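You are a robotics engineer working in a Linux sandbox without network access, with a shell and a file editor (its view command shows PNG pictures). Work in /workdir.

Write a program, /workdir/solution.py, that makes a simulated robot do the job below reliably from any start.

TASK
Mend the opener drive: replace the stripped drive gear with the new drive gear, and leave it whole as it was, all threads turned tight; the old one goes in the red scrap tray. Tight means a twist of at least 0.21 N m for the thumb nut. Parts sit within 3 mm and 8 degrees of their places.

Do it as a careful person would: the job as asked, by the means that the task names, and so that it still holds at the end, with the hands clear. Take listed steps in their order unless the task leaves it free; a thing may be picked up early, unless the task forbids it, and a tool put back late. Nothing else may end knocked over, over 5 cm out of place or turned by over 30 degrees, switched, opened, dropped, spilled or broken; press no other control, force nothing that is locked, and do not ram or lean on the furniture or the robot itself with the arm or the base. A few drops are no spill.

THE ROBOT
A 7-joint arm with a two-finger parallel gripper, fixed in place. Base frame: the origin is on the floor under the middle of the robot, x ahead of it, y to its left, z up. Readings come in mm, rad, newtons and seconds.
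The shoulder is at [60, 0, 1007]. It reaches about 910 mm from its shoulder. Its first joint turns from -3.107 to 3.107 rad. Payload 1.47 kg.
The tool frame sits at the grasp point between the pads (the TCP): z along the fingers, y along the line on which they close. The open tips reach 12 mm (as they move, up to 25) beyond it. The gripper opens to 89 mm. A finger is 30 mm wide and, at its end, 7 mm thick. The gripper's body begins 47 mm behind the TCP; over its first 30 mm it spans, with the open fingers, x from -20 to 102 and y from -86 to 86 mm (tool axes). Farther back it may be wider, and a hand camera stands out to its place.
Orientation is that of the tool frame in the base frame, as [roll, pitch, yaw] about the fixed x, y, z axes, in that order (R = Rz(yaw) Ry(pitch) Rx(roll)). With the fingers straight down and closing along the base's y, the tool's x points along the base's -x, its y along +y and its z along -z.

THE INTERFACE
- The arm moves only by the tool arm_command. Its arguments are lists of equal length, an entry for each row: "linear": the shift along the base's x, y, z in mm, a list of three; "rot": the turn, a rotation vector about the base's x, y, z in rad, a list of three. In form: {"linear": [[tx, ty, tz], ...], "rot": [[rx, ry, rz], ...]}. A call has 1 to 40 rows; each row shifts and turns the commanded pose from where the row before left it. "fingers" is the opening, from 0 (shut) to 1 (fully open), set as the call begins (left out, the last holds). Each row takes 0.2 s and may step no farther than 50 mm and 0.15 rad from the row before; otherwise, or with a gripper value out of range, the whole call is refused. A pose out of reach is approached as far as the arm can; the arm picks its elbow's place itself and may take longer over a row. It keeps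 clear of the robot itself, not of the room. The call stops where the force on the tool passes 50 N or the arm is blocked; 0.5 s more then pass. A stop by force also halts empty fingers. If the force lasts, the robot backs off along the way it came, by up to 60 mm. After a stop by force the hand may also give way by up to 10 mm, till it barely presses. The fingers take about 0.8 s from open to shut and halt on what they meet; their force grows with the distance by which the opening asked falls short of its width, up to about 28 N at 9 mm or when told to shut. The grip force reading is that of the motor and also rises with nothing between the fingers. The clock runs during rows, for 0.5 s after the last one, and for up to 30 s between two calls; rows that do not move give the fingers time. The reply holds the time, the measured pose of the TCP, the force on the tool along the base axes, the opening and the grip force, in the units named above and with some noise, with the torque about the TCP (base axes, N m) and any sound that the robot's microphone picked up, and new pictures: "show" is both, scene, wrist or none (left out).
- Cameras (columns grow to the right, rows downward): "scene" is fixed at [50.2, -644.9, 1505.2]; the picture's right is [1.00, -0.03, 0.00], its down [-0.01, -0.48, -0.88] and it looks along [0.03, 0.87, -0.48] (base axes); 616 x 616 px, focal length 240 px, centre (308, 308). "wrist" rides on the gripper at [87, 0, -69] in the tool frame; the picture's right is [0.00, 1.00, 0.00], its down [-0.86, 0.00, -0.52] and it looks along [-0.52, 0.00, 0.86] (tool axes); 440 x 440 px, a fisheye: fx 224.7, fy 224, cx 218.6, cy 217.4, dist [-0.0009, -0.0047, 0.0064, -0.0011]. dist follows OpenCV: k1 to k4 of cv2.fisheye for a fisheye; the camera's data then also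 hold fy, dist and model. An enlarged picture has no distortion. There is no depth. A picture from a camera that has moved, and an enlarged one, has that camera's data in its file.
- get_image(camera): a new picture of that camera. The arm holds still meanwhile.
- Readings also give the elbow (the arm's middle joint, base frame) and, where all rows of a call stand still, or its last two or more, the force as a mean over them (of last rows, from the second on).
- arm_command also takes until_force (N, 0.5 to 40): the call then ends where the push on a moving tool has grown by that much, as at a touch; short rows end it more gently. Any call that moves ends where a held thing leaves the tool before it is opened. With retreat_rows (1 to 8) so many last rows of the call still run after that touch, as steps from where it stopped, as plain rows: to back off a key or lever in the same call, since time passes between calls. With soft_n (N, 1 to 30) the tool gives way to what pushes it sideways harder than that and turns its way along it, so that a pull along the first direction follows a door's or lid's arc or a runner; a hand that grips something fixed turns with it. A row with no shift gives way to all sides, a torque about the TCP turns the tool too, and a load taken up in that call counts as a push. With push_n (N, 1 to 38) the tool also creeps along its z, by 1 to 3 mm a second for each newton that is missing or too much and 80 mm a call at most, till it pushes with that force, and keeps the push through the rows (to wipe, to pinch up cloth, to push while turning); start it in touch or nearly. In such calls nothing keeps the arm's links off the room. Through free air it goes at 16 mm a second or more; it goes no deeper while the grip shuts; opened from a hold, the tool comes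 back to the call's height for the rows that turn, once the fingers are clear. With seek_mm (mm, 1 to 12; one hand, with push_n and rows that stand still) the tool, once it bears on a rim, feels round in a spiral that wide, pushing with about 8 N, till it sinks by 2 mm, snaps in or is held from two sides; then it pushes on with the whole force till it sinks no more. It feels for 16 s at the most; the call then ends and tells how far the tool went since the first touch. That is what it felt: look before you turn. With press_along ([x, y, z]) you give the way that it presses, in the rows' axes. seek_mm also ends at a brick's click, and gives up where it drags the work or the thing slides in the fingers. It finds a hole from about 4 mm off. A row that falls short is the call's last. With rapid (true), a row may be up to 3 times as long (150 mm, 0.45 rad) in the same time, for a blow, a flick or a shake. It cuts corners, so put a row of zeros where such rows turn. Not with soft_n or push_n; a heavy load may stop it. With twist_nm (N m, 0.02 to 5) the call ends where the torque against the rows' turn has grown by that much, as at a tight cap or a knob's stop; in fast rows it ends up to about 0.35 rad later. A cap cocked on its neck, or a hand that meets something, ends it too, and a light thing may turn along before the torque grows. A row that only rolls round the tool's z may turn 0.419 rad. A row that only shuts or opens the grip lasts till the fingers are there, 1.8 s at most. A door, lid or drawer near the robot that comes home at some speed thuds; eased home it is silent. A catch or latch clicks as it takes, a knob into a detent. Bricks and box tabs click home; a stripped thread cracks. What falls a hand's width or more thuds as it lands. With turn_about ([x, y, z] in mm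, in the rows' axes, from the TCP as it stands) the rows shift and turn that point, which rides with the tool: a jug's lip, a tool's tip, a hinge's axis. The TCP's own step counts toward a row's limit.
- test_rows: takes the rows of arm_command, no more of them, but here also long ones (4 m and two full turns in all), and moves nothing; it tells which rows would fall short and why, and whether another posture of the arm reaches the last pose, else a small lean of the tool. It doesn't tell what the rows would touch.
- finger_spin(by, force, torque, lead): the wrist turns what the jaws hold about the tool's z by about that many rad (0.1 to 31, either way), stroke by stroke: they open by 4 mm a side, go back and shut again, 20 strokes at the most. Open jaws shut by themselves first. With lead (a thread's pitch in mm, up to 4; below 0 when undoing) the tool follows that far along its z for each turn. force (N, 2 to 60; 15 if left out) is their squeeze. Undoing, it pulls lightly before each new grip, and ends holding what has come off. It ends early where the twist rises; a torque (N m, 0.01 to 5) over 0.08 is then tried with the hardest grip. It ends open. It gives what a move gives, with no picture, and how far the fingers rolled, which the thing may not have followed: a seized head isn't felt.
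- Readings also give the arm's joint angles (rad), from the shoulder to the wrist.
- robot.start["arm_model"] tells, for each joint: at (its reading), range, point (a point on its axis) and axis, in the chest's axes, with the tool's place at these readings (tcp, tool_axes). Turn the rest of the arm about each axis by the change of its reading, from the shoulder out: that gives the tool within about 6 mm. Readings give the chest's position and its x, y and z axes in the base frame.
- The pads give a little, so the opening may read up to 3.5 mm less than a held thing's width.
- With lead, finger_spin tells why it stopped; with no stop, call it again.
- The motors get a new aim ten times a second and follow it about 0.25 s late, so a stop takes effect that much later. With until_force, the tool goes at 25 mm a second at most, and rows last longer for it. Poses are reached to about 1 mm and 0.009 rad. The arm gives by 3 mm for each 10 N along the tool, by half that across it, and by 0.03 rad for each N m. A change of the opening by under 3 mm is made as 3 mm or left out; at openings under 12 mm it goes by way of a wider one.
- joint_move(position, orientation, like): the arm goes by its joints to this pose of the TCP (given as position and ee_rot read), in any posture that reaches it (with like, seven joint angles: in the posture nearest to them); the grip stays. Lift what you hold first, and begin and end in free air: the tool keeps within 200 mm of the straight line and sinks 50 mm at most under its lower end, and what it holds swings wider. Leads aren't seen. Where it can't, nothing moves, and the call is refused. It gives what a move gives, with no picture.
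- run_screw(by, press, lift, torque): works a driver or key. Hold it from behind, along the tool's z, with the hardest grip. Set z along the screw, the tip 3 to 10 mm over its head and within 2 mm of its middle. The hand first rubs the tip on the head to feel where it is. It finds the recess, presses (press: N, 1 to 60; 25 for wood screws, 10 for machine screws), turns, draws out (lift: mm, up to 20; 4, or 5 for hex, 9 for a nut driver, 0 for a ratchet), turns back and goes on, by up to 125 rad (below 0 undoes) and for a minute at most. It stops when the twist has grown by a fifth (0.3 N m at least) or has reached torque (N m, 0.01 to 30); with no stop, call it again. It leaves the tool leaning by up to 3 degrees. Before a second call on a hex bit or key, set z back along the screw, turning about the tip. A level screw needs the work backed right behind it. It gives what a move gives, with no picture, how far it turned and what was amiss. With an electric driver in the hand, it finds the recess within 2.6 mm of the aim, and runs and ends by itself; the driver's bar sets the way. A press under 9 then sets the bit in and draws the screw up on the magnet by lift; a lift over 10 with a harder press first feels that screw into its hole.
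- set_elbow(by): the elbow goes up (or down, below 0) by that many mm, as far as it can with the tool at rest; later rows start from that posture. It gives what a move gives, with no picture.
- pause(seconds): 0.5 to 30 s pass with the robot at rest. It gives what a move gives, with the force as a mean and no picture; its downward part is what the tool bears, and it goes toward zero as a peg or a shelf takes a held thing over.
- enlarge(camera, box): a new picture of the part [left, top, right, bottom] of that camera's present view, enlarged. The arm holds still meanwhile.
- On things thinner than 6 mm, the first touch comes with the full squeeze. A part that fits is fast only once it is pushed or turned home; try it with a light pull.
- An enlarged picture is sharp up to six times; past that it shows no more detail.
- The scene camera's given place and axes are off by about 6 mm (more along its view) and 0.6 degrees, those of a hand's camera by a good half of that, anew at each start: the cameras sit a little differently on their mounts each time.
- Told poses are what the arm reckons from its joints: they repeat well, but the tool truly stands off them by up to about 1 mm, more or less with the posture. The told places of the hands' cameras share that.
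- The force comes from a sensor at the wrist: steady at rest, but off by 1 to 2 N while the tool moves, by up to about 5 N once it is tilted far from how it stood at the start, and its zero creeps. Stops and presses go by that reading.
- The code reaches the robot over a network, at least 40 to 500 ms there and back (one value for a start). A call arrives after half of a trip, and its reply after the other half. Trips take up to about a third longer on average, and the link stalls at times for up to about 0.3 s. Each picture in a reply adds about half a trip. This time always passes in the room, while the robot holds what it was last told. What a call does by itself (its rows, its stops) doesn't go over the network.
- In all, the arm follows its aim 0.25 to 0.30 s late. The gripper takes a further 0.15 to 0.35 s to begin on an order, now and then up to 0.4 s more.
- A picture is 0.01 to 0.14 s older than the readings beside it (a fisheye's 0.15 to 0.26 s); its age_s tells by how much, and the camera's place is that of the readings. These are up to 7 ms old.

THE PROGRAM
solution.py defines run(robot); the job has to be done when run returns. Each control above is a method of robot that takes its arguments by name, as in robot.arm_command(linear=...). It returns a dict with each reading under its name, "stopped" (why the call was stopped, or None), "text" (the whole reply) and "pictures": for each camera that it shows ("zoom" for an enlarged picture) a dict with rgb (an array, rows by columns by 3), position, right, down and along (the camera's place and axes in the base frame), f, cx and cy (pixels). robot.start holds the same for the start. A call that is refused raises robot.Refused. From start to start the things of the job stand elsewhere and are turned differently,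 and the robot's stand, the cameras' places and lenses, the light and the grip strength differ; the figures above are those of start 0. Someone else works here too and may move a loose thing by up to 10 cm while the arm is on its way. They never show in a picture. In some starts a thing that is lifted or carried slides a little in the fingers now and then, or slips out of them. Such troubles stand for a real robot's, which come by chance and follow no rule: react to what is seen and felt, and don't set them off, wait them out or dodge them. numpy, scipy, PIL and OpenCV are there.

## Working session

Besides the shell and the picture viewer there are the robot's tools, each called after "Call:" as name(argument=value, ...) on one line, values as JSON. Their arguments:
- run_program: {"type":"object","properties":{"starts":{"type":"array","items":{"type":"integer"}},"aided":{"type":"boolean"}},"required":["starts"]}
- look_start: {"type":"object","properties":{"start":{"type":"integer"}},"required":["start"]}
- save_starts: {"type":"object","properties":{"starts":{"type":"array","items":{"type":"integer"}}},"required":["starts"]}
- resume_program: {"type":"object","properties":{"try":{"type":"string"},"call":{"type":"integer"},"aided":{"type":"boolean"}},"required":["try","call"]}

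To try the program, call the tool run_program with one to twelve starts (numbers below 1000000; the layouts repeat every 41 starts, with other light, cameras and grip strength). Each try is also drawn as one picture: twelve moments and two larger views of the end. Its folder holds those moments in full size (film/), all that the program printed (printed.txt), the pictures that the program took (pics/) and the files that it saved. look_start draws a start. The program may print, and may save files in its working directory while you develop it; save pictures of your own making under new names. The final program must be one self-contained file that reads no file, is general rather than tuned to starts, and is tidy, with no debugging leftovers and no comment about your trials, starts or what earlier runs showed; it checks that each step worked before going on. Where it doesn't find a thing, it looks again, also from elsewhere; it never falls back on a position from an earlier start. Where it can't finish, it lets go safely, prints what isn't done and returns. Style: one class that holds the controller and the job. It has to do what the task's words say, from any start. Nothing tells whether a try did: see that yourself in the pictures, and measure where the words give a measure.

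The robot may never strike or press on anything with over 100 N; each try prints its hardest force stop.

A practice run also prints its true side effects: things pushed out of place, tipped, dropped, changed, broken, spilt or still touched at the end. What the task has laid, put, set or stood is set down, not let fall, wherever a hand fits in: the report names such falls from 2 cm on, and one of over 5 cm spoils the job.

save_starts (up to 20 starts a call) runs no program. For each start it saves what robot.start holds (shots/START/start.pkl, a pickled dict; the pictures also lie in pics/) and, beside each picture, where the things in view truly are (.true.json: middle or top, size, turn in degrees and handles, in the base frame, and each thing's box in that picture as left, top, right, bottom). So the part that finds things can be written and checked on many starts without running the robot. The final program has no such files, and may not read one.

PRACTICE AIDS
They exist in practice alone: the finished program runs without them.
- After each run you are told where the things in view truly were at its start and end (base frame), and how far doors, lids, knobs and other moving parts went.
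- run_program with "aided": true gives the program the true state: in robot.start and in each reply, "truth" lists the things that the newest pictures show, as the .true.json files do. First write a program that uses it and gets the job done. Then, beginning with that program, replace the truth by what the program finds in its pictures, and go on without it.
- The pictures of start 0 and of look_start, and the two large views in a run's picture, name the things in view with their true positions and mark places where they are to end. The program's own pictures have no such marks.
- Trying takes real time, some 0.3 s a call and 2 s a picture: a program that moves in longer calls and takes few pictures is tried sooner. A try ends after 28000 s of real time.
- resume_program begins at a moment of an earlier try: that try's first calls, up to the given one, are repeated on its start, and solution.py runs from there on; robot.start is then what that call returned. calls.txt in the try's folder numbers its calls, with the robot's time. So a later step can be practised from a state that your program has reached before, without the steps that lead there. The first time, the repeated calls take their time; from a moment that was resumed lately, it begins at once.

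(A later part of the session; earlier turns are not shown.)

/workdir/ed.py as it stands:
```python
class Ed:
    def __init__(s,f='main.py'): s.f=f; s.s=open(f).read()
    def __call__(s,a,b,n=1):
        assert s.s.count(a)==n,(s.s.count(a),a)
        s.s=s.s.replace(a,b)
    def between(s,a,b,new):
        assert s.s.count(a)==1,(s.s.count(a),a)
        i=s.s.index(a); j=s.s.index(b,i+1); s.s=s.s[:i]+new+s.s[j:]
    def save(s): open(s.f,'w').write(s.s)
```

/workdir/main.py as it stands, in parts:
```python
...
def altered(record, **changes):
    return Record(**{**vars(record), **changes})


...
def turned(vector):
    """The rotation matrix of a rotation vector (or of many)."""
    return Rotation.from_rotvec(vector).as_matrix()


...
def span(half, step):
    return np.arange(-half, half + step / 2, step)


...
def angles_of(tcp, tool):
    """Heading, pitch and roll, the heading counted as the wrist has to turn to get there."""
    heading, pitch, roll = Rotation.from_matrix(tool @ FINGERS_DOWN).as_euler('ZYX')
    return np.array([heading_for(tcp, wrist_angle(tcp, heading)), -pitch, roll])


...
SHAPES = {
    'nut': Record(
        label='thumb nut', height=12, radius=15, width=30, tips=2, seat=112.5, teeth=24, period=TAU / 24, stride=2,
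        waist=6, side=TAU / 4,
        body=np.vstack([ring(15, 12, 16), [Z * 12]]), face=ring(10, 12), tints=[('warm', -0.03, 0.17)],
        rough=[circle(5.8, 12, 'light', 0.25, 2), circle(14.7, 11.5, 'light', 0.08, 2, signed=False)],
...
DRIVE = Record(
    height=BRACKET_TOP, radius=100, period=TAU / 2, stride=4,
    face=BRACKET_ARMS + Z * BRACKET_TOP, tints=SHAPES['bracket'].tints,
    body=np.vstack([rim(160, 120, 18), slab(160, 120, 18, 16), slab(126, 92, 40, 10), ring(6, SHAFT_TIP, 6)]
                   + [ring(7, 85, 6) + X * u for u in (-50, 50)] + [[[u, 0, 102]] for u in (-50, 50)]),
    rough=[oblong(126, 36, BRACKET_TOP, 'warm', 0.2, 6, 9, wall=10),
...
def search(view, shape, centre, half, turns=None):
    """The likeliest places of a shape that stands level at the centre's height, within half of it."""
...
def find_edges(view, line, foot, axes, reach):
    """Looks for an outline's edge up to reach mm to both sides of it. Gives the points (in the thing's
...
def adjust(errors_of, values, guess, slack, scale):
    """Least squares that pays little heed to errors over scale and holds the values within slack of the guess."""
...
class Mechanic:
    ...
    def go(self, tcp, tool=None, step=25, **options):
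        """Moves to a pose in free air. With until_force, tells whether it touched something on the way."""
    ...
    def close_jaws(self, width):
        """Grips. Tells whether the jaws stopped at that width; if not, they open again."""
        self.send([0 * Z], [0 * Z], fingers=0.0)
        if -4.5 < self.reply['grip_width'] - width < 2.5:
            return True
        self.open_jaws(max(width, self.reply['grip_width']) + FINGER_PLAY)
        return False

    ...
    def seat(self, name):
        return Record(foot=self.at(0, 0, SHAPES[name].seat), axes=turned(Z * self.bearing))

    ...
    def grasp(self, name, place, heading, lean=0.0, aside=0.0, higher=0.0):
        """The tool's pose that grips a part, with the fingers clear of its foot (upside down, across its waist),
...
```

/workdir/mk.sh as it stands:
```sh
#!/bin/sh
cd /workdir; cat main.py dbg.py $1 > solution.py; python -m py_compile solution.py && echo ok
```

```bash
cd /workdir && cp main.py main_v8.py && python - <<'EOF'
from ed import Ed
rep=Ed()
rep('''        for reach, lines in ((9, 1), (4, 1), (1.5, 1), (1, 2), (0.7, 2)):
''','''        bracket, turns = altered(SHAPES['bracket'], stride=2), turned(np.outer(self.bearing + span(0.08, 0.04), Z))
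        found = [find_edges(view, DRIVE.exact[0], place.foot - Z * bracket.seat, place.axes, 4)
                 for view in views for place in search(view, bracket, self.seat('bracket').foot, 30, turns)[:1]]
        if found:
            values = adjust(errors_of, values, guess, slack, 5)
        for reach, lines in ((4, 1), (1.5, 1), (1, 2), (0.7, 2)):
''')
rep('''.sum() < 0.4 * max(sum(edges.visible for edges in found), 1000):''','''.sum() < 0.6 * max(sum(edges.visible for edges in found), 1000):''')
rep.save()
EOF
awk 'length>120' main.py; grep -n "> bring" runs/033_start102/log.txt; awk '/> bring \(bush, put_on\)/{f=1} f' runs/033_start102/log.txt | grep -v "~ " | cut -c1-230 | head -150
```

```text
61:> bring (nut, None)  t62 call 48
194:> bring (limit, None)  t242 call 162
227:> bring (bracket, None)  t267 call 177
265:> bring (bush, None)  t294 call 193
307:> bring (old, scrap)  t324 call 211
360:> bring (new, put_on)  t355 call 231
417:> bring (bush, put_on)  t404 call 258
> bring (bush, put_on)  t404 call 258
  > locate (bush) {'fallen': True} t404 call 258
    . 259 t406 [-145.31  111.58    0.1 ] [ 0.  0. -0.] ((fingers, 0.38)) -> [554.6, 171.5, 902.7] F [-0.3, -0.1, -0.4] T -0.01 w 33.9 q7 -1.157 q3 0.384   
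    . elbow [554.8, 171.8, 902.9] [-0.023, 0.26, 0.386, 1.929, -0.115, 0.974, -1.159]
    > sight (bush, [554.69 171.98 740.22], 110, (0, 30, 65, 100))  t407 call 260
      * view 36
      > inspect (bush, P([555.69 172.98 740.2 ] yaw 0.0 tilt 0.0 sc 0.86))  t408 call 262
        * view 37
      < inspect P([555.6  172.6  740.18] yaw 35.8 tilt 0.0 sc 0.96) ERR [ 0.6  -0.4   0.18] yaw -9.2 tilt 0.0 vs 0 cpu 0.3
    < sight True ERR [ 0.6  -0.4   0.18] yaw 0.1 tilt 0.0 vs 0 cpu 0.5
  < locate None  cpu 0.5
  > pick (bush)  t408 call 263
    > approach (bush)  t408 call 263
      > plan_grasp (bush)  t408 call 263
      < plan_grasp (3.73, 0.00, 0.00, 0.00)  cpu 0.3
      . 264 t412 [0.92 0.62 0.  ] [-0.   -0.   -0.98] ((fingers, 0.38)) -> [555.3, 172.7, 902.5] F [-0.3, 0.1, -0.1] T -0.01 w 33.9 q7 -0.202 q3 0.271   
      . 265 t414 [  0.     0.   -83.58] [ 0. -0.  0.] () -> [555.0, 172.6, 819.0] F [0.1, 0.0, -0.3] T -0.01 w 33.9 q7 -0.168 q3 0.248   
      > inspect (bush, P([555.6  172.6  740.18] yaw -89.9 tilt 0.0 sc 0.96))  t414 call 265
        * view 38
      < inspect P([555.08 172.59 740.19] yaw -66.6 tilt 0.0 sc 0.90) ERR [ 0.08 -0.41  0.19] yaw 0.9 tilt 0.0 vs 0 cpu 0.3
    < approach (3.73, 0.00, 0.00, 0.00)  cpu 0.7
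    . 268 t418 [ -0.52  -0.01 -49.99] [ 0. -0.  0.] ((until_force, 8)) -> [554.1, 172.9, 768.9] F [0.1, 0.0, 0.0] T -0.01 w 33.9 q7 -0.141 q3 0.223   
    . 269 t419 [0.38 0.   0.02] [-0. -0.  0.] ((until_force, 8)) -> [555.1, 173.3, 769.9] F [0.0, -0.1, -0.1] T -0.01 w 33.9 q7 -0.141 q3 0.223   
    . 270 t420 [0. 0. 0.] [0. 0. 0.] ((fingers, 0.00)) -> [555.0, 173.3, 769.8] F [-0.1, -0.1, -0.1] T -0.02 w 22.1 q7 -0.141 q3 0.223   
    . 271 t423 [  0.     0.   136.35] [-0. -0.  0.] () -> [554.7, 172.7, 829.4] F [0.2, 0.0, -0.4] T -0.01 w 0.0 q7 -0.173 q3 0.25  stopped in row 11: the held thing left the tool; the commanded pose is now the measured on 
  < pick RAISED InterruptedError()
  > recover (bush)  t423 call 271
    . 272 t424 [0. 0. 0.] [0. 0. 0.] ((fingers, 0.38)) -> [554.6, 172.7, 829.0] F [0.0, 0.0, -0.5] T -0.01 w 33.9 q7 -0.173 q3 0.25   
    > locate (bush) {'fallen': True} t427 call 273
      . 274 t429 [ 0.   0.  73.8] [0. 0. 0.] () -> [554.6, 172.7, 903.4] F [0.1, 0.0, -0.5] T -0.02 w 33.9 q7 -0.204 q3 0.267   
      . 275 t431 [-0.24 -0.15  0.  ] [ 0.   -0.    0.98] ((fingers, 0.38)) -> [554.5, 173.0, 903.1] F [0.0, 0.1, -0.3] T -0.01 w 33.9 q7 -1.157 q3 0.374   
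      . elbow [554.6, 173.0, 903.4] [-0.007, 0.258, 0.372, 1.925, -0.117, 0.976, -1.155]
      > sight (bush, [554.46 172.55 799.79], 110, (0, 30, 65, 100))  t432 call 276
        * view 39
        > inspect (bush, P([552.46 179.55 740.2 ] yaw 0.0 tilt 0.0 sc 0.80))  t434 call 278
          * view 40
        < inspect P([551.87 178.88 740.18] yaw 35.3 tilt 0.0 sc 0.98) ERR [-0.13 -0.12  0.18] yaw 0.3 tilt 0.0 vs 0 cpu 0.3
      < sight True ERR [-0.13 -0.12  0.18] yaw 10.1 tilt 0.0 vs 0 cpu 0.4
    < locate None  cpu 0.5
  < recover None  cpu 0.5
  > pick (bush)  t434 call 279
    > approach (bush)  t434 call 279
      > plan_grasp (bush)  t434 call 279
      < plan_grasp (-1.57, 0.00, 0.00, 0.00)  cpu 0.3
      . 280 t436 [-2.6   6.33  0.  ] [-0. -0. -0.] ((fingers, 0.38)) -> [551.7, 178.7, 903.2] F [0.0, 0.2, -0.3] T -0.02 w 33.9 q7 -1.143 q3 0.377   
      . elbow [551.8, 178.6, 903.3] [0.0, 0.257, 0.377, 1.93, -0.117, 0.976, -1.143]
      . 282 t438 [  0.     0.   -83.69] [ 0.  0. -0.] () -> [551.9, 179.2, 819.5] F [0.0, 0.1, 0.0] T -0.01 w 33.9 q7 -1.091 q3 0.344   
      > inspect (bush, P([551.87 178.88 740.18] yaw -89.9 tilt 0.0 sc 0.98))  t438 call 282
        * view 41
      < inspect P([551.93 178.62 740.18] yaw -73.1 tilt 0.0 sc 0.91) ERR [-0.07 -0.38  0.18] yaw 4.4 tilt 0.0 vs 0 cpu 0.3
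    < approach (-1.57, 0.00, 0.00, 0.00)  cpu 0.6
    . 285 t443 [  0.06  -0.26 -50.  ] [ 0. -0.  0.] ((until_force, 8)) -> [552.3, 178.7, 769.2] F [-0.1, 0.1, -0.2] T -0.01 w 33.9 q7 -1.056 q3 0.311   
    . 286 t444 [0. 0. 0.] [0. 0. 0.] ((fingers, 0.00)) -> [552.6, 178.8, 769.8] F [0.2, 0.3, 0.4] T -0.02 w 21.6 q7 -1.056 q3 0.311   
    . 287 t446 [  0.     0.   136.34] [ 0. -0. -0.] () -> [552.0, 179.1, 819.9] F [-0.5, 0.2, 0.0] T -0.02 w 0.0 q7 -1.091 q3 0.346  stopped in row 9: the held thing left the tool; the commanded pose is now the measured one 
  < pick RAISED InterruptedError()
  > recover (bush)  t446 call 287
    . 288 t448 [0. 0. 0.] [0. 0. 0.] ((fingers, 0.38)) -> [551.9, 179.0, 820.2] F [-0.2, 0.2, -0.3] T -0.02 w 33.9 q7 -1.093 q3 0.346   
    > locate (bush) {'fallen': True} t450 call 289
      . 290 t452 [ 0.   0.  83.3] [ 0. -0. -0.] () -> [552.1, 179.3, 903.9] F [-0.2, 0.1, -0.4] T -0.01 w 33.9 q7 -1.141 q3 0.377   
      . 291 t453 [ 0.11 -0.18 -0.1 ] [ 0.  0. -0.] ((fingers, 0.38)) -> [552.1, 179.3, 903.5] F [0.0, 0.1, -0.4] T -0.03 w 33.9 q7 -1.141 q3 0.377   
      . elbow [552.1, 179.3, 903.5] [0.002, 0.258, 0.377, 1.927, -0.117, 0.977, -1.141]
      > sight (bush, [552.11 178.92 790.28], 110, (0, 30, 65, 100))  t454 call 292
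        * view 42
        > inspect (bush, P([551.61 181.42 740.2 ] yaw 0.0 tilt 0.0 sc 0.83))  t456 call 294
          * view 43
        < inspect P([552.03 180.08 740.18] yaw 38.1 tilt 0.0 sc 0.96) ERR [0.03 0.08 0.18] yaw 11.1 tilt 0.0 vs 0 cpu 0.3
      < sight True ERR [0.03 0.08 0.18] yaw -4.4 tilt 0.0 vs 0 cpu 0.4
    < locate None  cpu 0.5
  < recover None  cpu 0.5
  > pick (bush)  t456 call 295
    > approach (bush)  t456 call 295
      > plan_grasp (bush)  t456 call 295
      < plan_grasp (-1.57, 0.00, 0.00, 0.00)  cpu 0.3
      . 296 t458 [-0.07  1.16  0.  ] [-0. -0. -0.] ((fingers, 0.38)) -> [551.7, 180.3, 903.3] F [-0.1, 0.1, -0.5] T -0.02 w 33.9 q7 -1.14 q3 0.379   
      . elbow [551.7, 180.2, 903.4] [0.002, 0.258, 0.379, 1.927, -0.117, 0.977, -1.14]
      . 298 t460 [  0.     0.   -83.69] [0. 0. 0.] () -> [551.9, 180.6, 819.4] F [0.1, 0.3, -0.6] T -0.02 w 33.9 q7 -1.087 q3 0.346   
      > inspect (bush, P([552.03 180.08 740.18] yaw -89.9 tilt 0.0 sc 0.96))  t460 call 298
        * view 44
      < inspect P([551.85 180.01 740.18] yaw -70.2 tilt 0.0 sc 0.92) ERR [-0.15  0.01  0.18] yaw -7.2 tilt 0.0 vs 0 cpu 0.3
    < approach (-1.57, 0.00, 0.00, 0.00)  cpu 0.6
    . 301 t465 [ -0.18  -0.07 -50.  ] [0. 0. 0.] ((until_force, 8)) -> [552.2, 179.8, 770.0] F [-0.1, 0.0, -0.4] T -0.02 w 33.9 q7 -1.054 q3 0.312   
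    . 302 t466 [0. 0. 0.] [0. 0. 0.] ((fingers, 0.00)) -> [552.2, 179.8, 770.4] F [-0.2, 0.1, -0.1] T -0.01 w 21.6 q7 -1.054 q3 0.312   
    . 303 t470 [  0.     0.   136.94] [0. 0. 0.] () -> [552.5, 180.6, 862.7] F [-0.2, 0.0, -0.3] T -0.01 w 0.0 q7 -1.117 q3 0.367  stopped in row 16: the held thing left the tool; the commanded pose is now the measured on 
  < pick RAISED InterruptedError()
  > recover (bush)  t470 call 303
    . 304 t471 [0. 0. 0.] [0. 0. 0.] ((fingers, 0.38)) -> [552.4, 180.8, 862.8] F [-0.2, 0.1, -0.5] T -0.01 w 33.9 q7 -1.117 q3 0.367   ['heard: thud, thud, thud, thud']
    > locate (bush) {'fallen': True} t474 call 305
      . 306 t476 [ 0.   0.  40.5] [-0.  0. -0.] () -> [551.8, 180.8, 903.2] F [-0.3, 0.2, -0.3] T -0.02 w 33.9 q7 -1.14 q3 0.379   
      . 307 t476 [0.15 0.22 0.  ] [ 0.  0. -0.] ((fingers, 0.38)) -> [552.1, 180.7, 903.5] F [-0.1, 0.0, -0.3] T -0.01 w 33.9 q7 -1.138 q3 0.379   
      . elbow [552.1, 180.7, 903.4] [0.002, 0.26, 0.379, 1.925, -0.119, 0.977, -1.138]
      > sight (bush, [552.55 180.82 832.48], 110, (0, 30, 65, 100))  t477 call 308
        * view 45
      < sight False ERR [-187.46  -34.18  832.48] yaw 10.1 tilt 0.1 vs 0 cpu 0.1
      > sight_lying (bush, [552.55 180.82 832.48], 110)  t478 call 310
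        * view 46
      < sight_lying False  cpu 0.2
      . 312 t485 [  87.74 -220.59  102.  ] [-0.   -0.   -3.14] ((fingers, 1.00)) -> [639.7, -39.4, 1006.1] F [0.0, 0.3, -0.3] T -0.02 w 88.8 q7 1.478 q3 -0.113   
      > sight (bush, [ 639.7  -39.4 1006.1], 300, (0, 30, 65, 100))  t485 call 312
        * view 47
      < sight False ERR [-187.46  -34.18  832.48] yaw 10.1 tilt 0.1 vs 0 cpu 1.0
      > sight_lying (bush, [ 639.8  -39.4 1006. ], 200)  t486 call 314
        * view 48
      < sight_lying False  cpu 0.2
      . 316 t493 [ -0.29 100.    -0.3 ] [-0.    0.    3.14] ((fingers, 1.00)) -> [639.8, 60.1, 1005.5] F [-0.1, 0.0, -0.2] T -0.01 w 88.8 q7 -1.395 q3 0.328   
      . elbow [640.3, 61.2, 1005.5] [-0.152, 0.389, 0.326, 1.443, -0.126, 1.326, -1.391]
      > sight (bush, [ 640.3   61.2 1005.5], 300, (0, 30, 65, 100))  t494 call 317
        * view 49
      < sight False ERR [-187.46  -34.18  832.48] yaw 10.1 tilt 0.1 vs 0 cpu 0.6
      > sight_lying (bush, [ 640.3   61.2 1005.5], 200)  t496 call 319
        * view 50
      < sight_lying False  cpu 0.4
      . 321 t503 [-10.4  139.59   0.  ] [-0.   -0.   -3.14] ((fingers, 1.00)) -> [629.7, 200.4, 1005.2] F [0.0, 0.0, -0.2] T -0.02 w 88.8 q7 1.894 q3 -0.051   
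      > sight (bush, [ 629.7  200.4 1005.2], 300, (0, 30, 65, 100))  t503 call 321
        * view 51
        > inspect (bush, P([703.    58.89 805.2 ] yaw 0.0 tilt 0.0 sc 0.41))  t504 call 323
          * view 52
        < inspect None TRUE [740.0, 215.0, 7.0] tilt 0 cpu 0.3
        > inspect (bush, P([694.    64.89 840.2 ] yaw 0.0 tilt 0.0 sc 0.40))  t504 call 324
          * view 53
        < inspect None TRUE [740.0, 215.0, 7.0] tilt 0 cpu 0.3
      < sight False ERR [-187.46  -34.18  832.48] yaw 10.1 tilt 0.1 vs 0 cpu 1.5
      > sight_lying (bush, [ 629.6  200.3 1006. ], 200)  t504 call 325
        * view 54
      < sight_lying False  cpu 0.8
      . 327 t510 [  97.42 -139.98    0.  ] [0.   0.   1.57] ((fingers, 1.00)) -> [726.7, 61.6, 1005.9] F [0.2, 0.2, -0.4] T -0.02 w 88.8 q7 0.122 q3 0.129   
      . 328 t511 [ 0.   -0.79 -0.1 ] [ 0. -0. -0.] ((fingers, 1.00)) -> [727.3, 60.2, 1005.5] F [-0.2, 0.2, -0.5] T -0.01 w 88.8 q7 0.122 q3 0.127   
      > sight (bush, [ 727.3   60.2 1005.5], 300, (0, 30, 65, 100))  t511 call 328
        * view 55
        > inspect (bush, P([631.   111.39 805.2 ] yaw 0.0 tilt 0.0 sc 0.40))  t512 call 330
          * view 56
        < inspect None TRUE [740.0, 215.0, 7.0] tilt 0 cpu 0.3
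      < sight False ERR [-187.46  -34.18  832.48] yaw 10.1 tilt 0.1 vs 0 cpu 1.2
      > sight_lying (bush, [ 727.3   60.3 1005.4], 200)  t512 call 331
        * view 57
      < sight_lying False  cpu 0.4
      . 333 t518 [  -6.61 -139.76    0.  ] [ 0.   -0.   -1.57] ((fingers, 1.00)) -> [720.8, -80.1, 1005.8] F [0.1, 0.3, -0.3] T 0.0 w 88.8 q7 1.419 q3 -0.127   
      > sight (bush, [ 720.8  -80.1 1005.8], 300, (0, 30, 65, 100))  t518 call 333
        * view 58
        > inspect (bush, P([613.    61.89 805.2 ] yaw 0.0 tilt 0.0 sc 0.40))  t519 call 335
          * view 59
        < inspect None TRUE [740.0, 215.0, 7.0] tilt 0 cpu 0.3
      < sight False ERR [-187.46  -34.18  832.48] yaw 10.1 tilt 0.1 vs 0 cpu 0.9
      > sight_lying (bush, [ 720.9  -80.2 1005.7], 200)  t519 call 336
        * view 60
      < sight_lying False  cpu 0.9
      . 338 t525 [-150.69  239.57    0.  ] [-0.    0.    1.57] ((fingers, 1.00)) -> [569.2, 159.3, 1005.6] F [0.0, 0.2, -0.1] T -0.01 w 88.8 q7 0.333 q3 0.232   
      > sight (bush, [ 569.2  159.3 1005.6], 300, (0, 30, 65, 100))  t525 call 338
        * view 61
      < sight False ERR [-187.46  -34.18  832.48] yaw 10.1 tilt 0.1 vs 0 cpu 0.6
      > sight_lying (bush, [ 569.5  159.2 1005.9], 200)  t526 call 340
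```

```bash
cd /workdir && python - <<'EOF'
from ed import Ed
rep=Ed()
rep('''        self.go(*self.grasp('nut', place, angles_of(self.aim, self.aim_tool)[0]), step=6)
        idle = self.reply
        if not self.close_jaws(shape.width):
''','''        touched = self.go(*self.grasp('nut', place, angles_of(self.aim, self.aim_tool)[0]), step=6, until_force=8)
        idle = self.reply
        if touched or not self.close_jaws(shape.width):
''')
rep.save()
EOF
awk 'length>120' main.py; ./mk.sh; python an.py '033*' | grep -vE " lean | cal | low |slide 2 calls" | cut -c1-200 | head -60
```

```text
ok
===== runs/033_start100 ['END t 732.4 calls 464 views 63']
    51 !                         < sight False TRUE [578.0, 289.0, 755.0] tilt 0 cpu 0.5
   319 !        (old, scrap      < inspect None TRUE [482.0, 124.0, 746.0] tilt 0 cpu 0.2
   497 !        (bracket, put_on < pick False  cpu 0.3
===== runs/033_start101 ['END t 826.8 calls 443 views 60']
     4 !                         < drive_in False  cpu 3.3
   282 !        (bush, None      < inspect None TRUE [325.0, 500.0, 746.0] tilt 0 cpu 0.2
   286 !        (bush, None      < inspect None TRUE [325.0, 500.0, 746.0] tilt 0 cpu 0.2
===== runs/033_start102 ['Stopped: the bronze bushing was not found. Not done: fit the bronze bushing, fit the shaft bracket, fit the limit gear, fit the thumb nut.', 'END t 543.7 calls 351 views 67']
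    53 !                         < sight False TRUE [711.0, 256.0, 755.0] tilt 0 cpu 0.7
   252 !        (bracket, None   < inspect None TRUE [583.0, 123.0, 746.0] tilt 0 cpu 0.2
   454 !        (bush, put_on    < pick RAISED InterruptedError()
   495 !        (bush, put_on    < pick RAISED InterruptedError()
   536 !        (bush, put_on    < pick RAISED InterruptedError()
   538 text     (bush, put_on    . 304 t471 [0.q7 -1.117 q3 0.367   ['heard: thud, thud, thud, thud']
   553 err      (bush, put_on    < sight False ERR [-187.46  -34.18  832.48] yaw 10.1 tilt 0.1 vs 0 cpu 0.1
   569 err      (bush, put_on    < sight False ERR [-187.46  -34.18  832.48] yaw 10.1 tilt 0.1 vs 0 cpu 1.0
   586 err      (bush, put_on    < sight False ERR [-187.46  -34.18  832.48] yaw 10.1 tilt 0.1 vs 0 cpu 0.6
   606 !        (bush, put_on    < inspect None TRUE [740.0, 215.0, 7.0] tilt 0 cpu 0.3
   611 !        (bush, put_on    < inspect None TRUE [740.0, 215.0, 7.0] tilt 0 cpu 0.3
   612 err      (bush, put_on    < sight False ERR [-187.46  -34.18  832.48] yaw 10.1 tilt 0.1 vs 0 cpu 1.5
   633 !        (bush, put_on    < inspect None TRUE [740.0, 215.0, 7.0] tilt 0 cpu 0.3
   634 err      (bush, put_on    < sight False ERR [-187.46  -34.18  832.48] yaw 10.1 tilt 0.1 vs 0 cpu 1.2
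   654 !        (bush, put_on    < inspect None TRUE [740.0, 215.0, 7.0] tilt 0 cpu 0.3
   655 err      (bush, put_on    < sight False ERR [-187.46  -34.18  832.48] yaw 10.1 tilt 0.1 vs 0 cpu 0.9
   671 err      (bush, put_on    < sight False ERR [-187.46  -34.18  832.48] yaw 10.1 tilt 0.1 vs 0 cpu 0.6
   687 err      (bush, put_on    < sight False ERR [-187.46  -34.18  832.48] yaw 10.1 tilt 0.1 vs 0 cpu 1.4
   704 err      (bush, put_on    < sight False ERR [-187.46  -34.18  832.48] yaw 10.1 tilt 0.1 vs 0 cpu 0.7
   709 !        (bush, put_on    < locate RAISED RuntimeError('the bronze bushing was not found')
   710 !        (bush, put_on    < recover RAISED RuntimeError('the bronze bushing was not found')
   711 !        (bush, put_on    < bring RAISED RuntimeError('the bronze bushing was not found')
===== runs/033_start103 ['END t 687.6 calls 462 views 60']
     4 !                         < drive_in False  cpu 1.7
    58 !                         < sight False TRUE [627.0, 276.0, 755.0] tilt 0 cpu 0.5
   257 !        (bracket, None   < inspect None TRUE [582.0, 124.0, 746.0] tilt 0 cpu 0.2
===== runs/033_start104 ['END t 778.2 calls 461 views 59']
    52 !                         < sight False TRUE [256.0, 620.0, 755.0] tilt 0 cpu 0.2
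   163 err      (nut, None       < measure_hold True ERR [0.42 0.53 0.89] yaw -0.2 tilt 3.8 vs 4 hold P([ 0.01  0.5  27.09] yaw -48.4 tilt 176.1 sc -1.00) pitch 0.067 cpu 0.2
===== runs/033_start105 ['END t 675.5 calls 451 views 61']
   156 err      (nut, None       < measure_hold True ERR [-0.03  0.31  0.09] yaw -0.0 tilt 2.7 vs 3 hold P([ 1.69  0.24 27.61] yaw -49.0 tilt 177.4 sc -1.00) pitch 0.043 cpu 0.2
   370 !        (new, put_on     < inspect None TRUE [526.0, 464.0, 758.0] tilt 0 cpu 0.2
   372 !        (new, put_on     < pick False  cpu 0.5
===== runs/033_start94 ['END t 821.8 calls 428 views 58']
===== runs/033_start95 ['Stopped: the thumb nut could not be brought to its place. Not done: take off the thumb nut, take off the limit gear, take off the shaft bracket, take off the bronze bushing, l
    45 err                       < inspect P([475.62 407.01 745.75] yaw 59.8 tilt 0.0 sc 0.85) ERR [ -2.38 -10.     5.75] yaw -2.2 tilt 0.0 vs 0 cpu 0.2
    46 err                       < sight True ERR [ -2.38 -10.     5.75] yaw -2.2 tilt 0.0 vs 0 cpu 0.5
    67 !        (nut, None       < unscrew RAISED InterruptedError()
    68 !        (nut, None       < pick RAISED InterruptedError()
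    77 !        (nut, None       < on_shaft None TRUE [346.0, 502.0, 858.0] tilt 0 cpu 0.1
    89 !        (nut, None       < inspect None TRUE [346.0, 502.0, 858.0] tilt 0 cpu 0.2
    93 !        (nut, None       < inspect None TRUE [346.0, 502.0, 858.0] tilt 0 cpu 0.2
    97 !        (nut, None       < inspect None TRUE [346.0, 502.0, 858.0] tilt 0 cpu 0.2
   101 !        (nut, None       < inspect None TRUE [346.0, 502.0, 858.0] tilt 0 cpu 0.2
   102 !        (nut, None       < sight False ERR [8.57 0.57 6.16] yaw -1.9 tilt 0.0 vs 0 cpu 0.8
   118 !        (nut, None       < inspect None TRUE [346.0, 502.0, 858.0] tilt 0 cpu 0.2
   122 err      (nut, None       < inspect P([346.89 498.69 857.34] yaw -2.0 tilt 1.8 sc 0.77) ERR [ 1.02 -3.44  5.34] yaw -2.0 tilt 1.8 vs 0 cpu 0.2
   136 err      (nut, None       < inspect P([354.41 499.5  857.7 ] yaw -46.7 tilt 0.5 sc 0.87) ERR [ 8.46 -2.5   5.7 ] yaw -1.7 tilt 0.5 vs 0 cpu 0.2
   141 !        (nut, None       < pick RAISED InterruptedError()
   150 !        (nut, None       < on_shaft None TRUE [346.0, 502.0, 858.0] tilt 0 cpu 0.2
   163 !        (nut, None       < inspect None TRUE [346.0, 502.0, 858.0] tilt 0 cpu 0.2
```

Call:
run_program(starts=[95,106,107,108,109,110,111,112,123,124,125,126], aided=true)

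```text
start 95: the program ran to its end; ended at 664 s after 428 calls; force stops 0; side effects: none; picture: runs/034_start95/film.png
truly, at the start (base frame, mm): new drive gear middle [478.0, 417.0, 758.0], turned 62.0 degrees; shaft bracket middle [346.0, 502.0, 830.0], turned -45.0 degrees; limit gear middle [346.0, 502.0, 844.0], turned -45.0 degrees; thumb nut middle [346.0, 502.0, 858.0], turned -45.0 degrees; stripped drive gear middle [346.0, 502.0, 804.0], turned -45.0 degrees; scrap top [153.0, 630.0, 744.0], turned -49.0 degrees
truly, at the end (base frame, mm): new drive gear middle [347.0, 502.0, 804.0], turned -44.0 degrees; shaft bracket middle [346.0, 502.0, 830.0], turned -45.0 degrees; limit gear middle [346.0, 502.0, 844.0], turned -46.0 degrees; thumb nut middle [346.0, 502.0, 858.0], turned -53.0 degrees; stripped drive gear middle [156.0, 629.0, 762.0], turned -45.0 degrees; scrap top [153.0, 630.0, 744.0], turned -49.0 degrees; red scrap tray middle [153.0, 630.0, 755.0], turned -49.0 degrees; leaflet middle [477.0, 729.0, 873.0], turned -55.0 degrees
The drive is mended and the stripped gear is in the scrap tray.
END t 663.5 calls 428 views 58

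start 106: the program ran to its end; ended at 715 s after 462 calls; force stops 0; side effects: none; picture: runs/034_start106/film.png
truly, at the start (base frame, mm): new drive gear middle [636.0, -11.0, 758.0], turned 38.0 degrees; shaft bracket middle [700.0, 160.0, 830.0], turned -90.0 degrees; limit gear middle [700.0, 160.0, 844.0], turned -90.0 degrees; thumb nut middle [700.0, 160.0, 858.0], turned -90.0 degrees; stripped drive gear middle [700.0, 160.0, 804.0], turned -90.0 degrees; scrap top [696.0, 341.0, 744.0], turned -83.0 degrees
truly, at the end (base frame, mm): new drive gear middle [700.0, 161.0, 804.0], turned -90.0 degrees; shaft bracket middle [699.0, 160.0, 830.0], turned -90.0 degrees; limit gear middle [700.0, 160.0, 844.0], turned -91.0 degrees; thumb nut middle [700.0, 160.0, 858.0], turned 170.0 degrees; stripped drive gear middle [678.0, 320.0, 762.0], turned -90.0 degrees; scrap top [696.0, 341.0, 744.0], turned -83.0 degrees; red scrap tray middle [696.0, 341.0, 755.0], turned -83.0 degrees; leaflet middle [1010.0, 169.0, 873.0], turned -89.0 degrees
The drive is mended and the stripped gear is in the scrap tray.
END t 715.4 calls 462 views 61

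start 107: the program ran to its end; ended at 843 s after 446 calls; force stops 0; side effects: none; picture: runs/034_start107/film.png
truly, at the start (base frame, mm): new drive gear middle [508.0, 330.0, 758.0], turned -103.0 degrees; shaft bracket middle [453.0, 467.0, 830.0], turned -45.0 degrees; limit gear middle [453.0, 467.0, 844.0], turned -45.0 degrees; thumb nut middle [453.0, 467.0, 858.0], turned -45.0 degrees; stripped drive gear middle [453.0, 467.0, 804.0], turned -45.0 degrees; scrap top [309.0, 602.0, 744.0], turned -37.0 degrees
truly, at the end (base frame, mm): new drive gear middle [453.0, 467.0, 804.0], turned -45.0 degrees; shaft bracket middle [452.0, 467.0, 830.0], turned -45.0 degrees; limit gear middle [452.0, 467.0, 844.0], turned -47.0 degrees; thumb nut middle [453.0, 467.0, 858.0], turned -176.0 degrees; stripped drive gear middle [312.0, 604.0, 762.0], turned -45.0 degrees; scrap top [309.0, 602.0, 744.0], turned -37.0 degrees; red scrap tray middle [309.0, 602.0, 755.0], turned -37.0 degrees; leaflet middle [635.0, 665.0, 873.0], turned -33.0 degrees
The drive is mended and the stripped gear is in the scrap tray.
END t 843.2 calls 446 views 58

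start 108: the program ran to its end; ended at 708 s after 434 calls; force stops 0; side effects: none; picture: runs/034_start108/film.png
truly, at the start (base frame, mm): new drive gear middle [577.0, 295.0, 758.0], turned 81.0 degrees; shaft bracket middle [417.0, 361.0, 830.0], turned -45.0 degrees; limit gear middle [417.0, 361.0, 844.0], turned -45.0 degrees; thumb nut middle [417.0, 361.0, 858.0], turned -45.0 degrees; stripped drive gear middle [417.0, 361.0, 804.0], turned -45.0 degrees; scrap top [308.0, 529.0, 744.0], turned -22.0 degrees
truly, at the end (base frame, mm): new drive gear middle [417.0, 361.0, 804.0], turned -46.0 degrees; shaft bracket middle [417.0, 361.0, 830.0], turned -45.0 degrees; limit gear middle [417.0, 361.0, 844.0], turned -46.0 degrees; thumb nut middle [417.0, 361.0, 858.0], turned 50.0 degrees; stripped drive gear middle [307.0, 527.0, 762.0], turned -45.0 degrees; scrap top [308.0, 529.0, 744.0], turned -22.0 degrees; red scrap tray middle [308.0, 529.0, 755.0], turned -22.0 degrees; leaflet middle [556.0, 596.0, 873.0], turned -53.0 degrees
The drive is mended and the stripped gear is in the scrap tray.
END t 707.5 calls 434 views 59

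start 109: the program ran to its end; ended at 679 s after 443 calls; force stops 0; side effects: none; picture: runs/034_start109/film.png
truly, at the start (base frame, mm): new drive gear middle [347.0, 421.0, 758.0], turned -57.0 degrees; shaft bracket middle [382.0, 537.0, 830.0], turned -45.0 degrees; limit gear middle [382.0, 537.0, 844.0], turned -45.0 degrees; thumb nut middle [382.0, 537.0, 858.0], turned -45.0 degrees; stripped drive gear middle [382.0, 537.0, 804.0], turned -45.0 degrees; scrap top [178.0, 641.0, 744.0], turned -74.0 degrees
truly, at the end (base frame, mm): new drive gear middle [382.0, 538.0, 804.0], turned 135.0 degrees; shaft bracket middle [382.0, 538.0, 830.0], turned -45.0 degrees; limit gear middle [382.0, 538.0, 844.0], turned -48.0 degrees; thumb nut middle [382.0, 537.0, 858.0], turned 166.0 degrees; stripped drive gear middle [176.0, 639.0, 762.0], turned -45.0 degrees; scrap top [178.0, 641.0, 744.0], turned -74.0 degrees; red scrap tray middle [178.0, 641.0, 755.0], turned -74.0 degrees
The drive is mended and the stripped gear is in the scrap tray.
END t 678.7 calls 443 views 58

start 110: the program ran to its end; ended at 793 s after 459 calls; force stops 0; side effects: none; picture: runs/034_start110/film.png
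truly, at the start (base frame, mm): new drive gear middle [389.0, 277.0, 758.0], turned 126.0 degrees; shaft bracket middle [311.0, 467.0, 830.0], turned -45.0 degrees; limit gear middle [311.0, 467.0, 844.0], turned -45.0 degrees; thumb nut middle [311.0, 467.0, 858.0], turned -45.0 degrees; stripped drive gear middle [311.0, 467.0, 804.0], turned -45.0 degrees; scrap top [170.0, 637.0, 744.0], turned -18.0 degrees; seed fence middle [-100.0, 713.0, 763.0], turned -45.0 degrees
truly, at the end (base frame, mm): new drive gear middle [311.0, 467.0, 804.0], turned -46.0 degrees; shaft bracket middle [311.0, 467.0, 830.0], turned -45.0 degrees; limit gear middle [311.0, 467.0, 844.0], turned -48.0 degrees; thumb nut middle [311.0, 467.0, 858.0], turned 36.0 degrees; stripped drive gear middle [170.0, 638.0, 762.0], turned -45.0 degrees; scrap top [170.0, 637.0, 744.0], turned -18.0 degrees; red scrap tray middle [170.0, 637.0, 755.0], turned -18.0 degrees
The drive is mended and the stripped gear is in the scrap tray.
END t 792.8 calls 459 views 60

start 111: the program ran to its end; ended at 728 s after 455 calls; force stops 0; side effects: none; picture: runs/034_start111/film.png
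truly, at the start (base frame, mm): new drive gear middle [370.0, 397.0, 758.0], turned -162.0 degrees; shaft bracket middle [311.0, 537.0, 830.0], turned -45.0 degrees; limit gear middle [311.0, 537.0, 844.0], turned -45.0 degrees; thumb nut middle [311.0, 537.0, 858.0], turned -45.0 degrees; stripped drive gear middle [311.0, 537.0, 804.0], turned -45.0 degrees; scrap top [121.0, 634.0, 744.0], turned -50.0 degrees; red scrap tray middle [121.0, 634.0, 755.0], turned -50.0 degrees
truly, at the end (base frame, mm): new drive gear middle [311.0, 538.0, 804.0], turned 135.0 degrees; shaft bracket middle [311.0, 538.0, 830.0], turned -45.0 degrees; limit gear middle [311.0, 538.0, 844.0], turned -46.0 degrees; thumb nut middle [311.0, 537.0, 858.0], turned -9.0 degrees; stripped drive gear middle [120.0, 630.0, 762.0], turned -45.0 degrees; scrap top [121.0, 634.0, 744.0], turned -50.0 degrees; red scrap tray middle [121.0, 634.0, 755.0], turned -50.0 degrees; leaflet middle [525.0, 773.0, 873.0], turned -66.0 degrees
The drive is mended and the stripped gear is in the scrap tray.
END t 728.2 calls 455 views 63

start 112: the program ran to its end; ended at 650 s after 435 calls; force stops 0; side effects: none; picture: runs/034_start112/film.png
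truly, at the start (base frame, mm): new drive gear middle [327.0, 301.0, 758.0], turned -174.0 degrees; shaft bracket middle [346.0, 431.0, 830.0], turned -45.0 degrees; limit gear middle [346.0, 431.0, 844.0], turned -45.0 degrees; thumb nut middle [346.0, 431.0, 858.0], turned -45.0 degrees; stripped drive gear middle [346.0, 431.0, 804.0], turned -45.0 degrees; scrap top [140.0, 562.0, 744.0], turned -51.0 degrees; red scrap tray middle [140.0, 562.0, 755.0], turned -51.0 degrees; seed fence middle [-64.0, 678.0, 763.0], turned -45.0 degrees; feeder perch middle [-1.0, 741.0, 771.0], turned -45.0 degrees
truly, at the end (base frame, mm): new drive gear middle [347.0, 432.0, 804.0], turned 135.0 degrees; shaft bracket middle [346.0, 432.0, 830.0], turned -45.0 degrees; limit gear middle [346.0, 432.0, 844.0], turned -46.0 degrees; thumb nut middle [346.0, 431.0, 858.0], turned 45.0 degrees; stripped drive gear middle [141.0, 565.0, 762.0], turned -45.0 degrees; scrap top [140.0, 562.0, 744.0], turned -51.0 degrees; red scrap tray middle [140.0, 562.0, 755.0], turned -51.0 degrees
The drive is mended and the stripped gear is in the scrap tray.
END t 649.6 calls 435 views 58

start 123: the program ran to its end; ended at 701 s after 426 calls; force stops 0; side effects: none; picture: runs/034_start123/film.png
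truly, at the start (base frame, mm): new drive gear middle [592.0, 390.0, 758.0], turned -156.0 degrees; shaft bracket middle [488.0, 502.0, 830.0], turned -45.0 degrees; limit gear middle [488.0, 502.0, 844.0], turned -45.0 degrees; thumb nut middle [488.0, 502.0, 858.0], turned -45.0 degrees; stripped drive gear middle [488.0, 502.0, 804.0], turned -45.0 degrees; scrap top [313.0, 592.0, 744.0], turned -68.0 degrees; seed fence middle [77.0, 749.0, 763.0], turned -45.0 degrees; seed fence middle [107.0, 779.0, 763.0], turned -45.0 degrees
truly, at the end (base frame, mm): new drive gear middle [488.0, 502.0, 804.0], turned 135.0 degrees; shaft bracket middle [488.0, 503.0, 830.0], turned -45.0 degrees; limit gear middle [488.0, 503.0, 844.0], turned -46.0 degrees; thumb nut middle [488.0, 502.0, 858.0], turned 177.0 degrees; stripped drive gear middle [312.0, 594.0, 762.0], turned -45.0 degrees; scrap top [313.0, 592.0, 744.0], turned -68.0 degrees; red scrap tray middle [313.0, 592.0, 755.0], turned -68.0 degrees; leaflet middle [588.0, 717.0, 873.0], turned -38.0 degrees
The drive is mended and the stripped gear is in the scrap tray.
END t 700.8 calls 426 views 58

start 124: the program ran to its end; ended at 817 s after 452 calls; force stops 0; side effects: none; picture: runs/034_start124/film.png
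truly, at the start (base frame, mm): new drive gear middle [530.0, -29.0, 758.0], turned 78.0 degrees; shaft bracket middle [650.0, 10.0, 830.0], turned -90.0 degrees; limit gear middle [650.0, 10.0, 844.0], turned -90.0 degrees; thumb nut middle [650.0, 10.0, 858.0], turned -90.0 degrees; stripped drive gear middle [650.0, 10.0, 804.0], turned -90.0 degrees; scrap top [618.0, 247.0, 744.0], turned -84.0 degrees
truly, at the end (base frame, mm): new drive gear middle [650.0, 10.0, 804.0], turned -88.0 degrees; shaft bracket middle [651.0, 11.0, 830.0], turned -90.0 degrees; limit gear middle [650.0, 10.0, 844.0], turned -90.0 degrees; thumb nut middle [650.0, 10.0, 858.0], turned 140.0 degrees; stripped drive gear middle [620.0, 249.0, 762.0], turned -89.0 degrees; scrap top [618.0, 247.0, 744.0], turned -84.0 degrees; red scrap tray middle [618.0, 247.0, 755.0], turned -84.0 degrees; leaflet middle [949.0, 56.0, 873.0], turned -100.0 degrees
The drive is mended and the stripped gear is in the scrap tray.
END t 817.0 calls 452 views 62

start 125: the program ran to its end; ended at 728 s after 437 calls; force stops 0; side effects: none; picture: runs/034_start125/film.png
truly, at the start (base frame, mm): new drive gear middle [510.0, 308.0, 758.0], turned -130.0 degrees; shaft bracket middle [417.0, 431.0, 830.0], turned -45.0 degrees; limit gear middle [417.0, 431.0, 844.0], turned -45.0 degrees; thumb nut middle [417.0, 431.0, 858.0], turned -45.0 degrees; stripped drive gear middle [417.0, 431.0, 804.0], turned -45.0 degrees; scrap top [266.0, 560.0, 744.0], turned -19.0 degrees
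truly, at the end (base frame, mm): new drive gear middle [417.0, 432.0, 804.0], turned 135.0 degrees; shaft bracket middle [417.0, 432.0, 830.0], turned -45.0 degrees; limit gear middle [417.0, 432.0, 844.0], turned -46.0 degrees; thumb nut middle [417.0, 431.0, 858.0], turned 10.0 degrees; stripped drive gear middle [266.0, 562.0, 762.0], turned -45.0 degrees; scrap top [266.0, 560.0, 744.0], turned -19.0 degrees; red scrap tray middle [266.0, 560.0, 755.0], turned -19.0 degrees
The drive is mended and the stripped gear is in the scrap tray.
END t 727.8 calls 437 views 58

start 126: the program ran to its end; ended at 448 s after 275 calls; force stops 0; side effects: none; picture: runs/034_start126/film.png
truly, at the start (base frame, mm): new drive gear middle [480.0, 197.0, 758.0], turned 42.0 degrees; shaft bracket middle [417.0, 361.0, 830.0], turned -45.0 degrees; limit gear middle [417.0, 361.0, 844.0], turned -45.0 degrees; thumb nut middle [417.0, 361.0, 858.0], turned -45.0 degrees; stripped drive gear middle [417.0, 361.0, 804.0], turned -45.0 degrees; scrap top [208.0, 432.0, 744.0], turned -44.0 degrees; seed fence middle [6.0, 607.0, 763.0], turned -45.0 degrees; feeder perch middle [69.0, 670.0, 771.0], turned -45.0 degrees; seed fence middle [36.0, 637.0, 763.0], turned -45.0 degrees; feeder perch middle [99.0, 700.0, 771.0], turned -45.0 degrees; red scrap tray middle [208.0, 432.0, 755.0], turned -44.0 degrees
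truly, at the end (base frame, mm): new drive gear middle [480.0, 197.0, 758.0], turned 42.0 degrees; bronze bushing middle [339.0, 461.0, 747.0], turned -45.0 degrees; shaft bracket middle [384.0, 190.0, 745.0], turned -45.0 degrees; limit gear middle [325.0, 278.0, 748.0], turned -45.0 degrees; thumb nut middle [288.0, 322.0, 746.0], turned -15.0 degrees; stripped drive gear middle [417.0, 361.0, 804.0], turned -45.0 degrees; scrap top [208.0, 432.0, 744.0], turned -44.0 degrees; red scrap tray middle [208.0, 432.0, 755.0], turned -44.0 degrees; leaflet middle [530.0, 552.0, 873.0], turned -29.0 degrees
Stopped: the stripped drive gear was not found. Not done: scrap the stripped gear, fit the new drive gear, fit the bronze bushing, fit the shaft bracket, fit the limit gear, fit the thumb nut.
END t 447.9 calls 275 views 56
```

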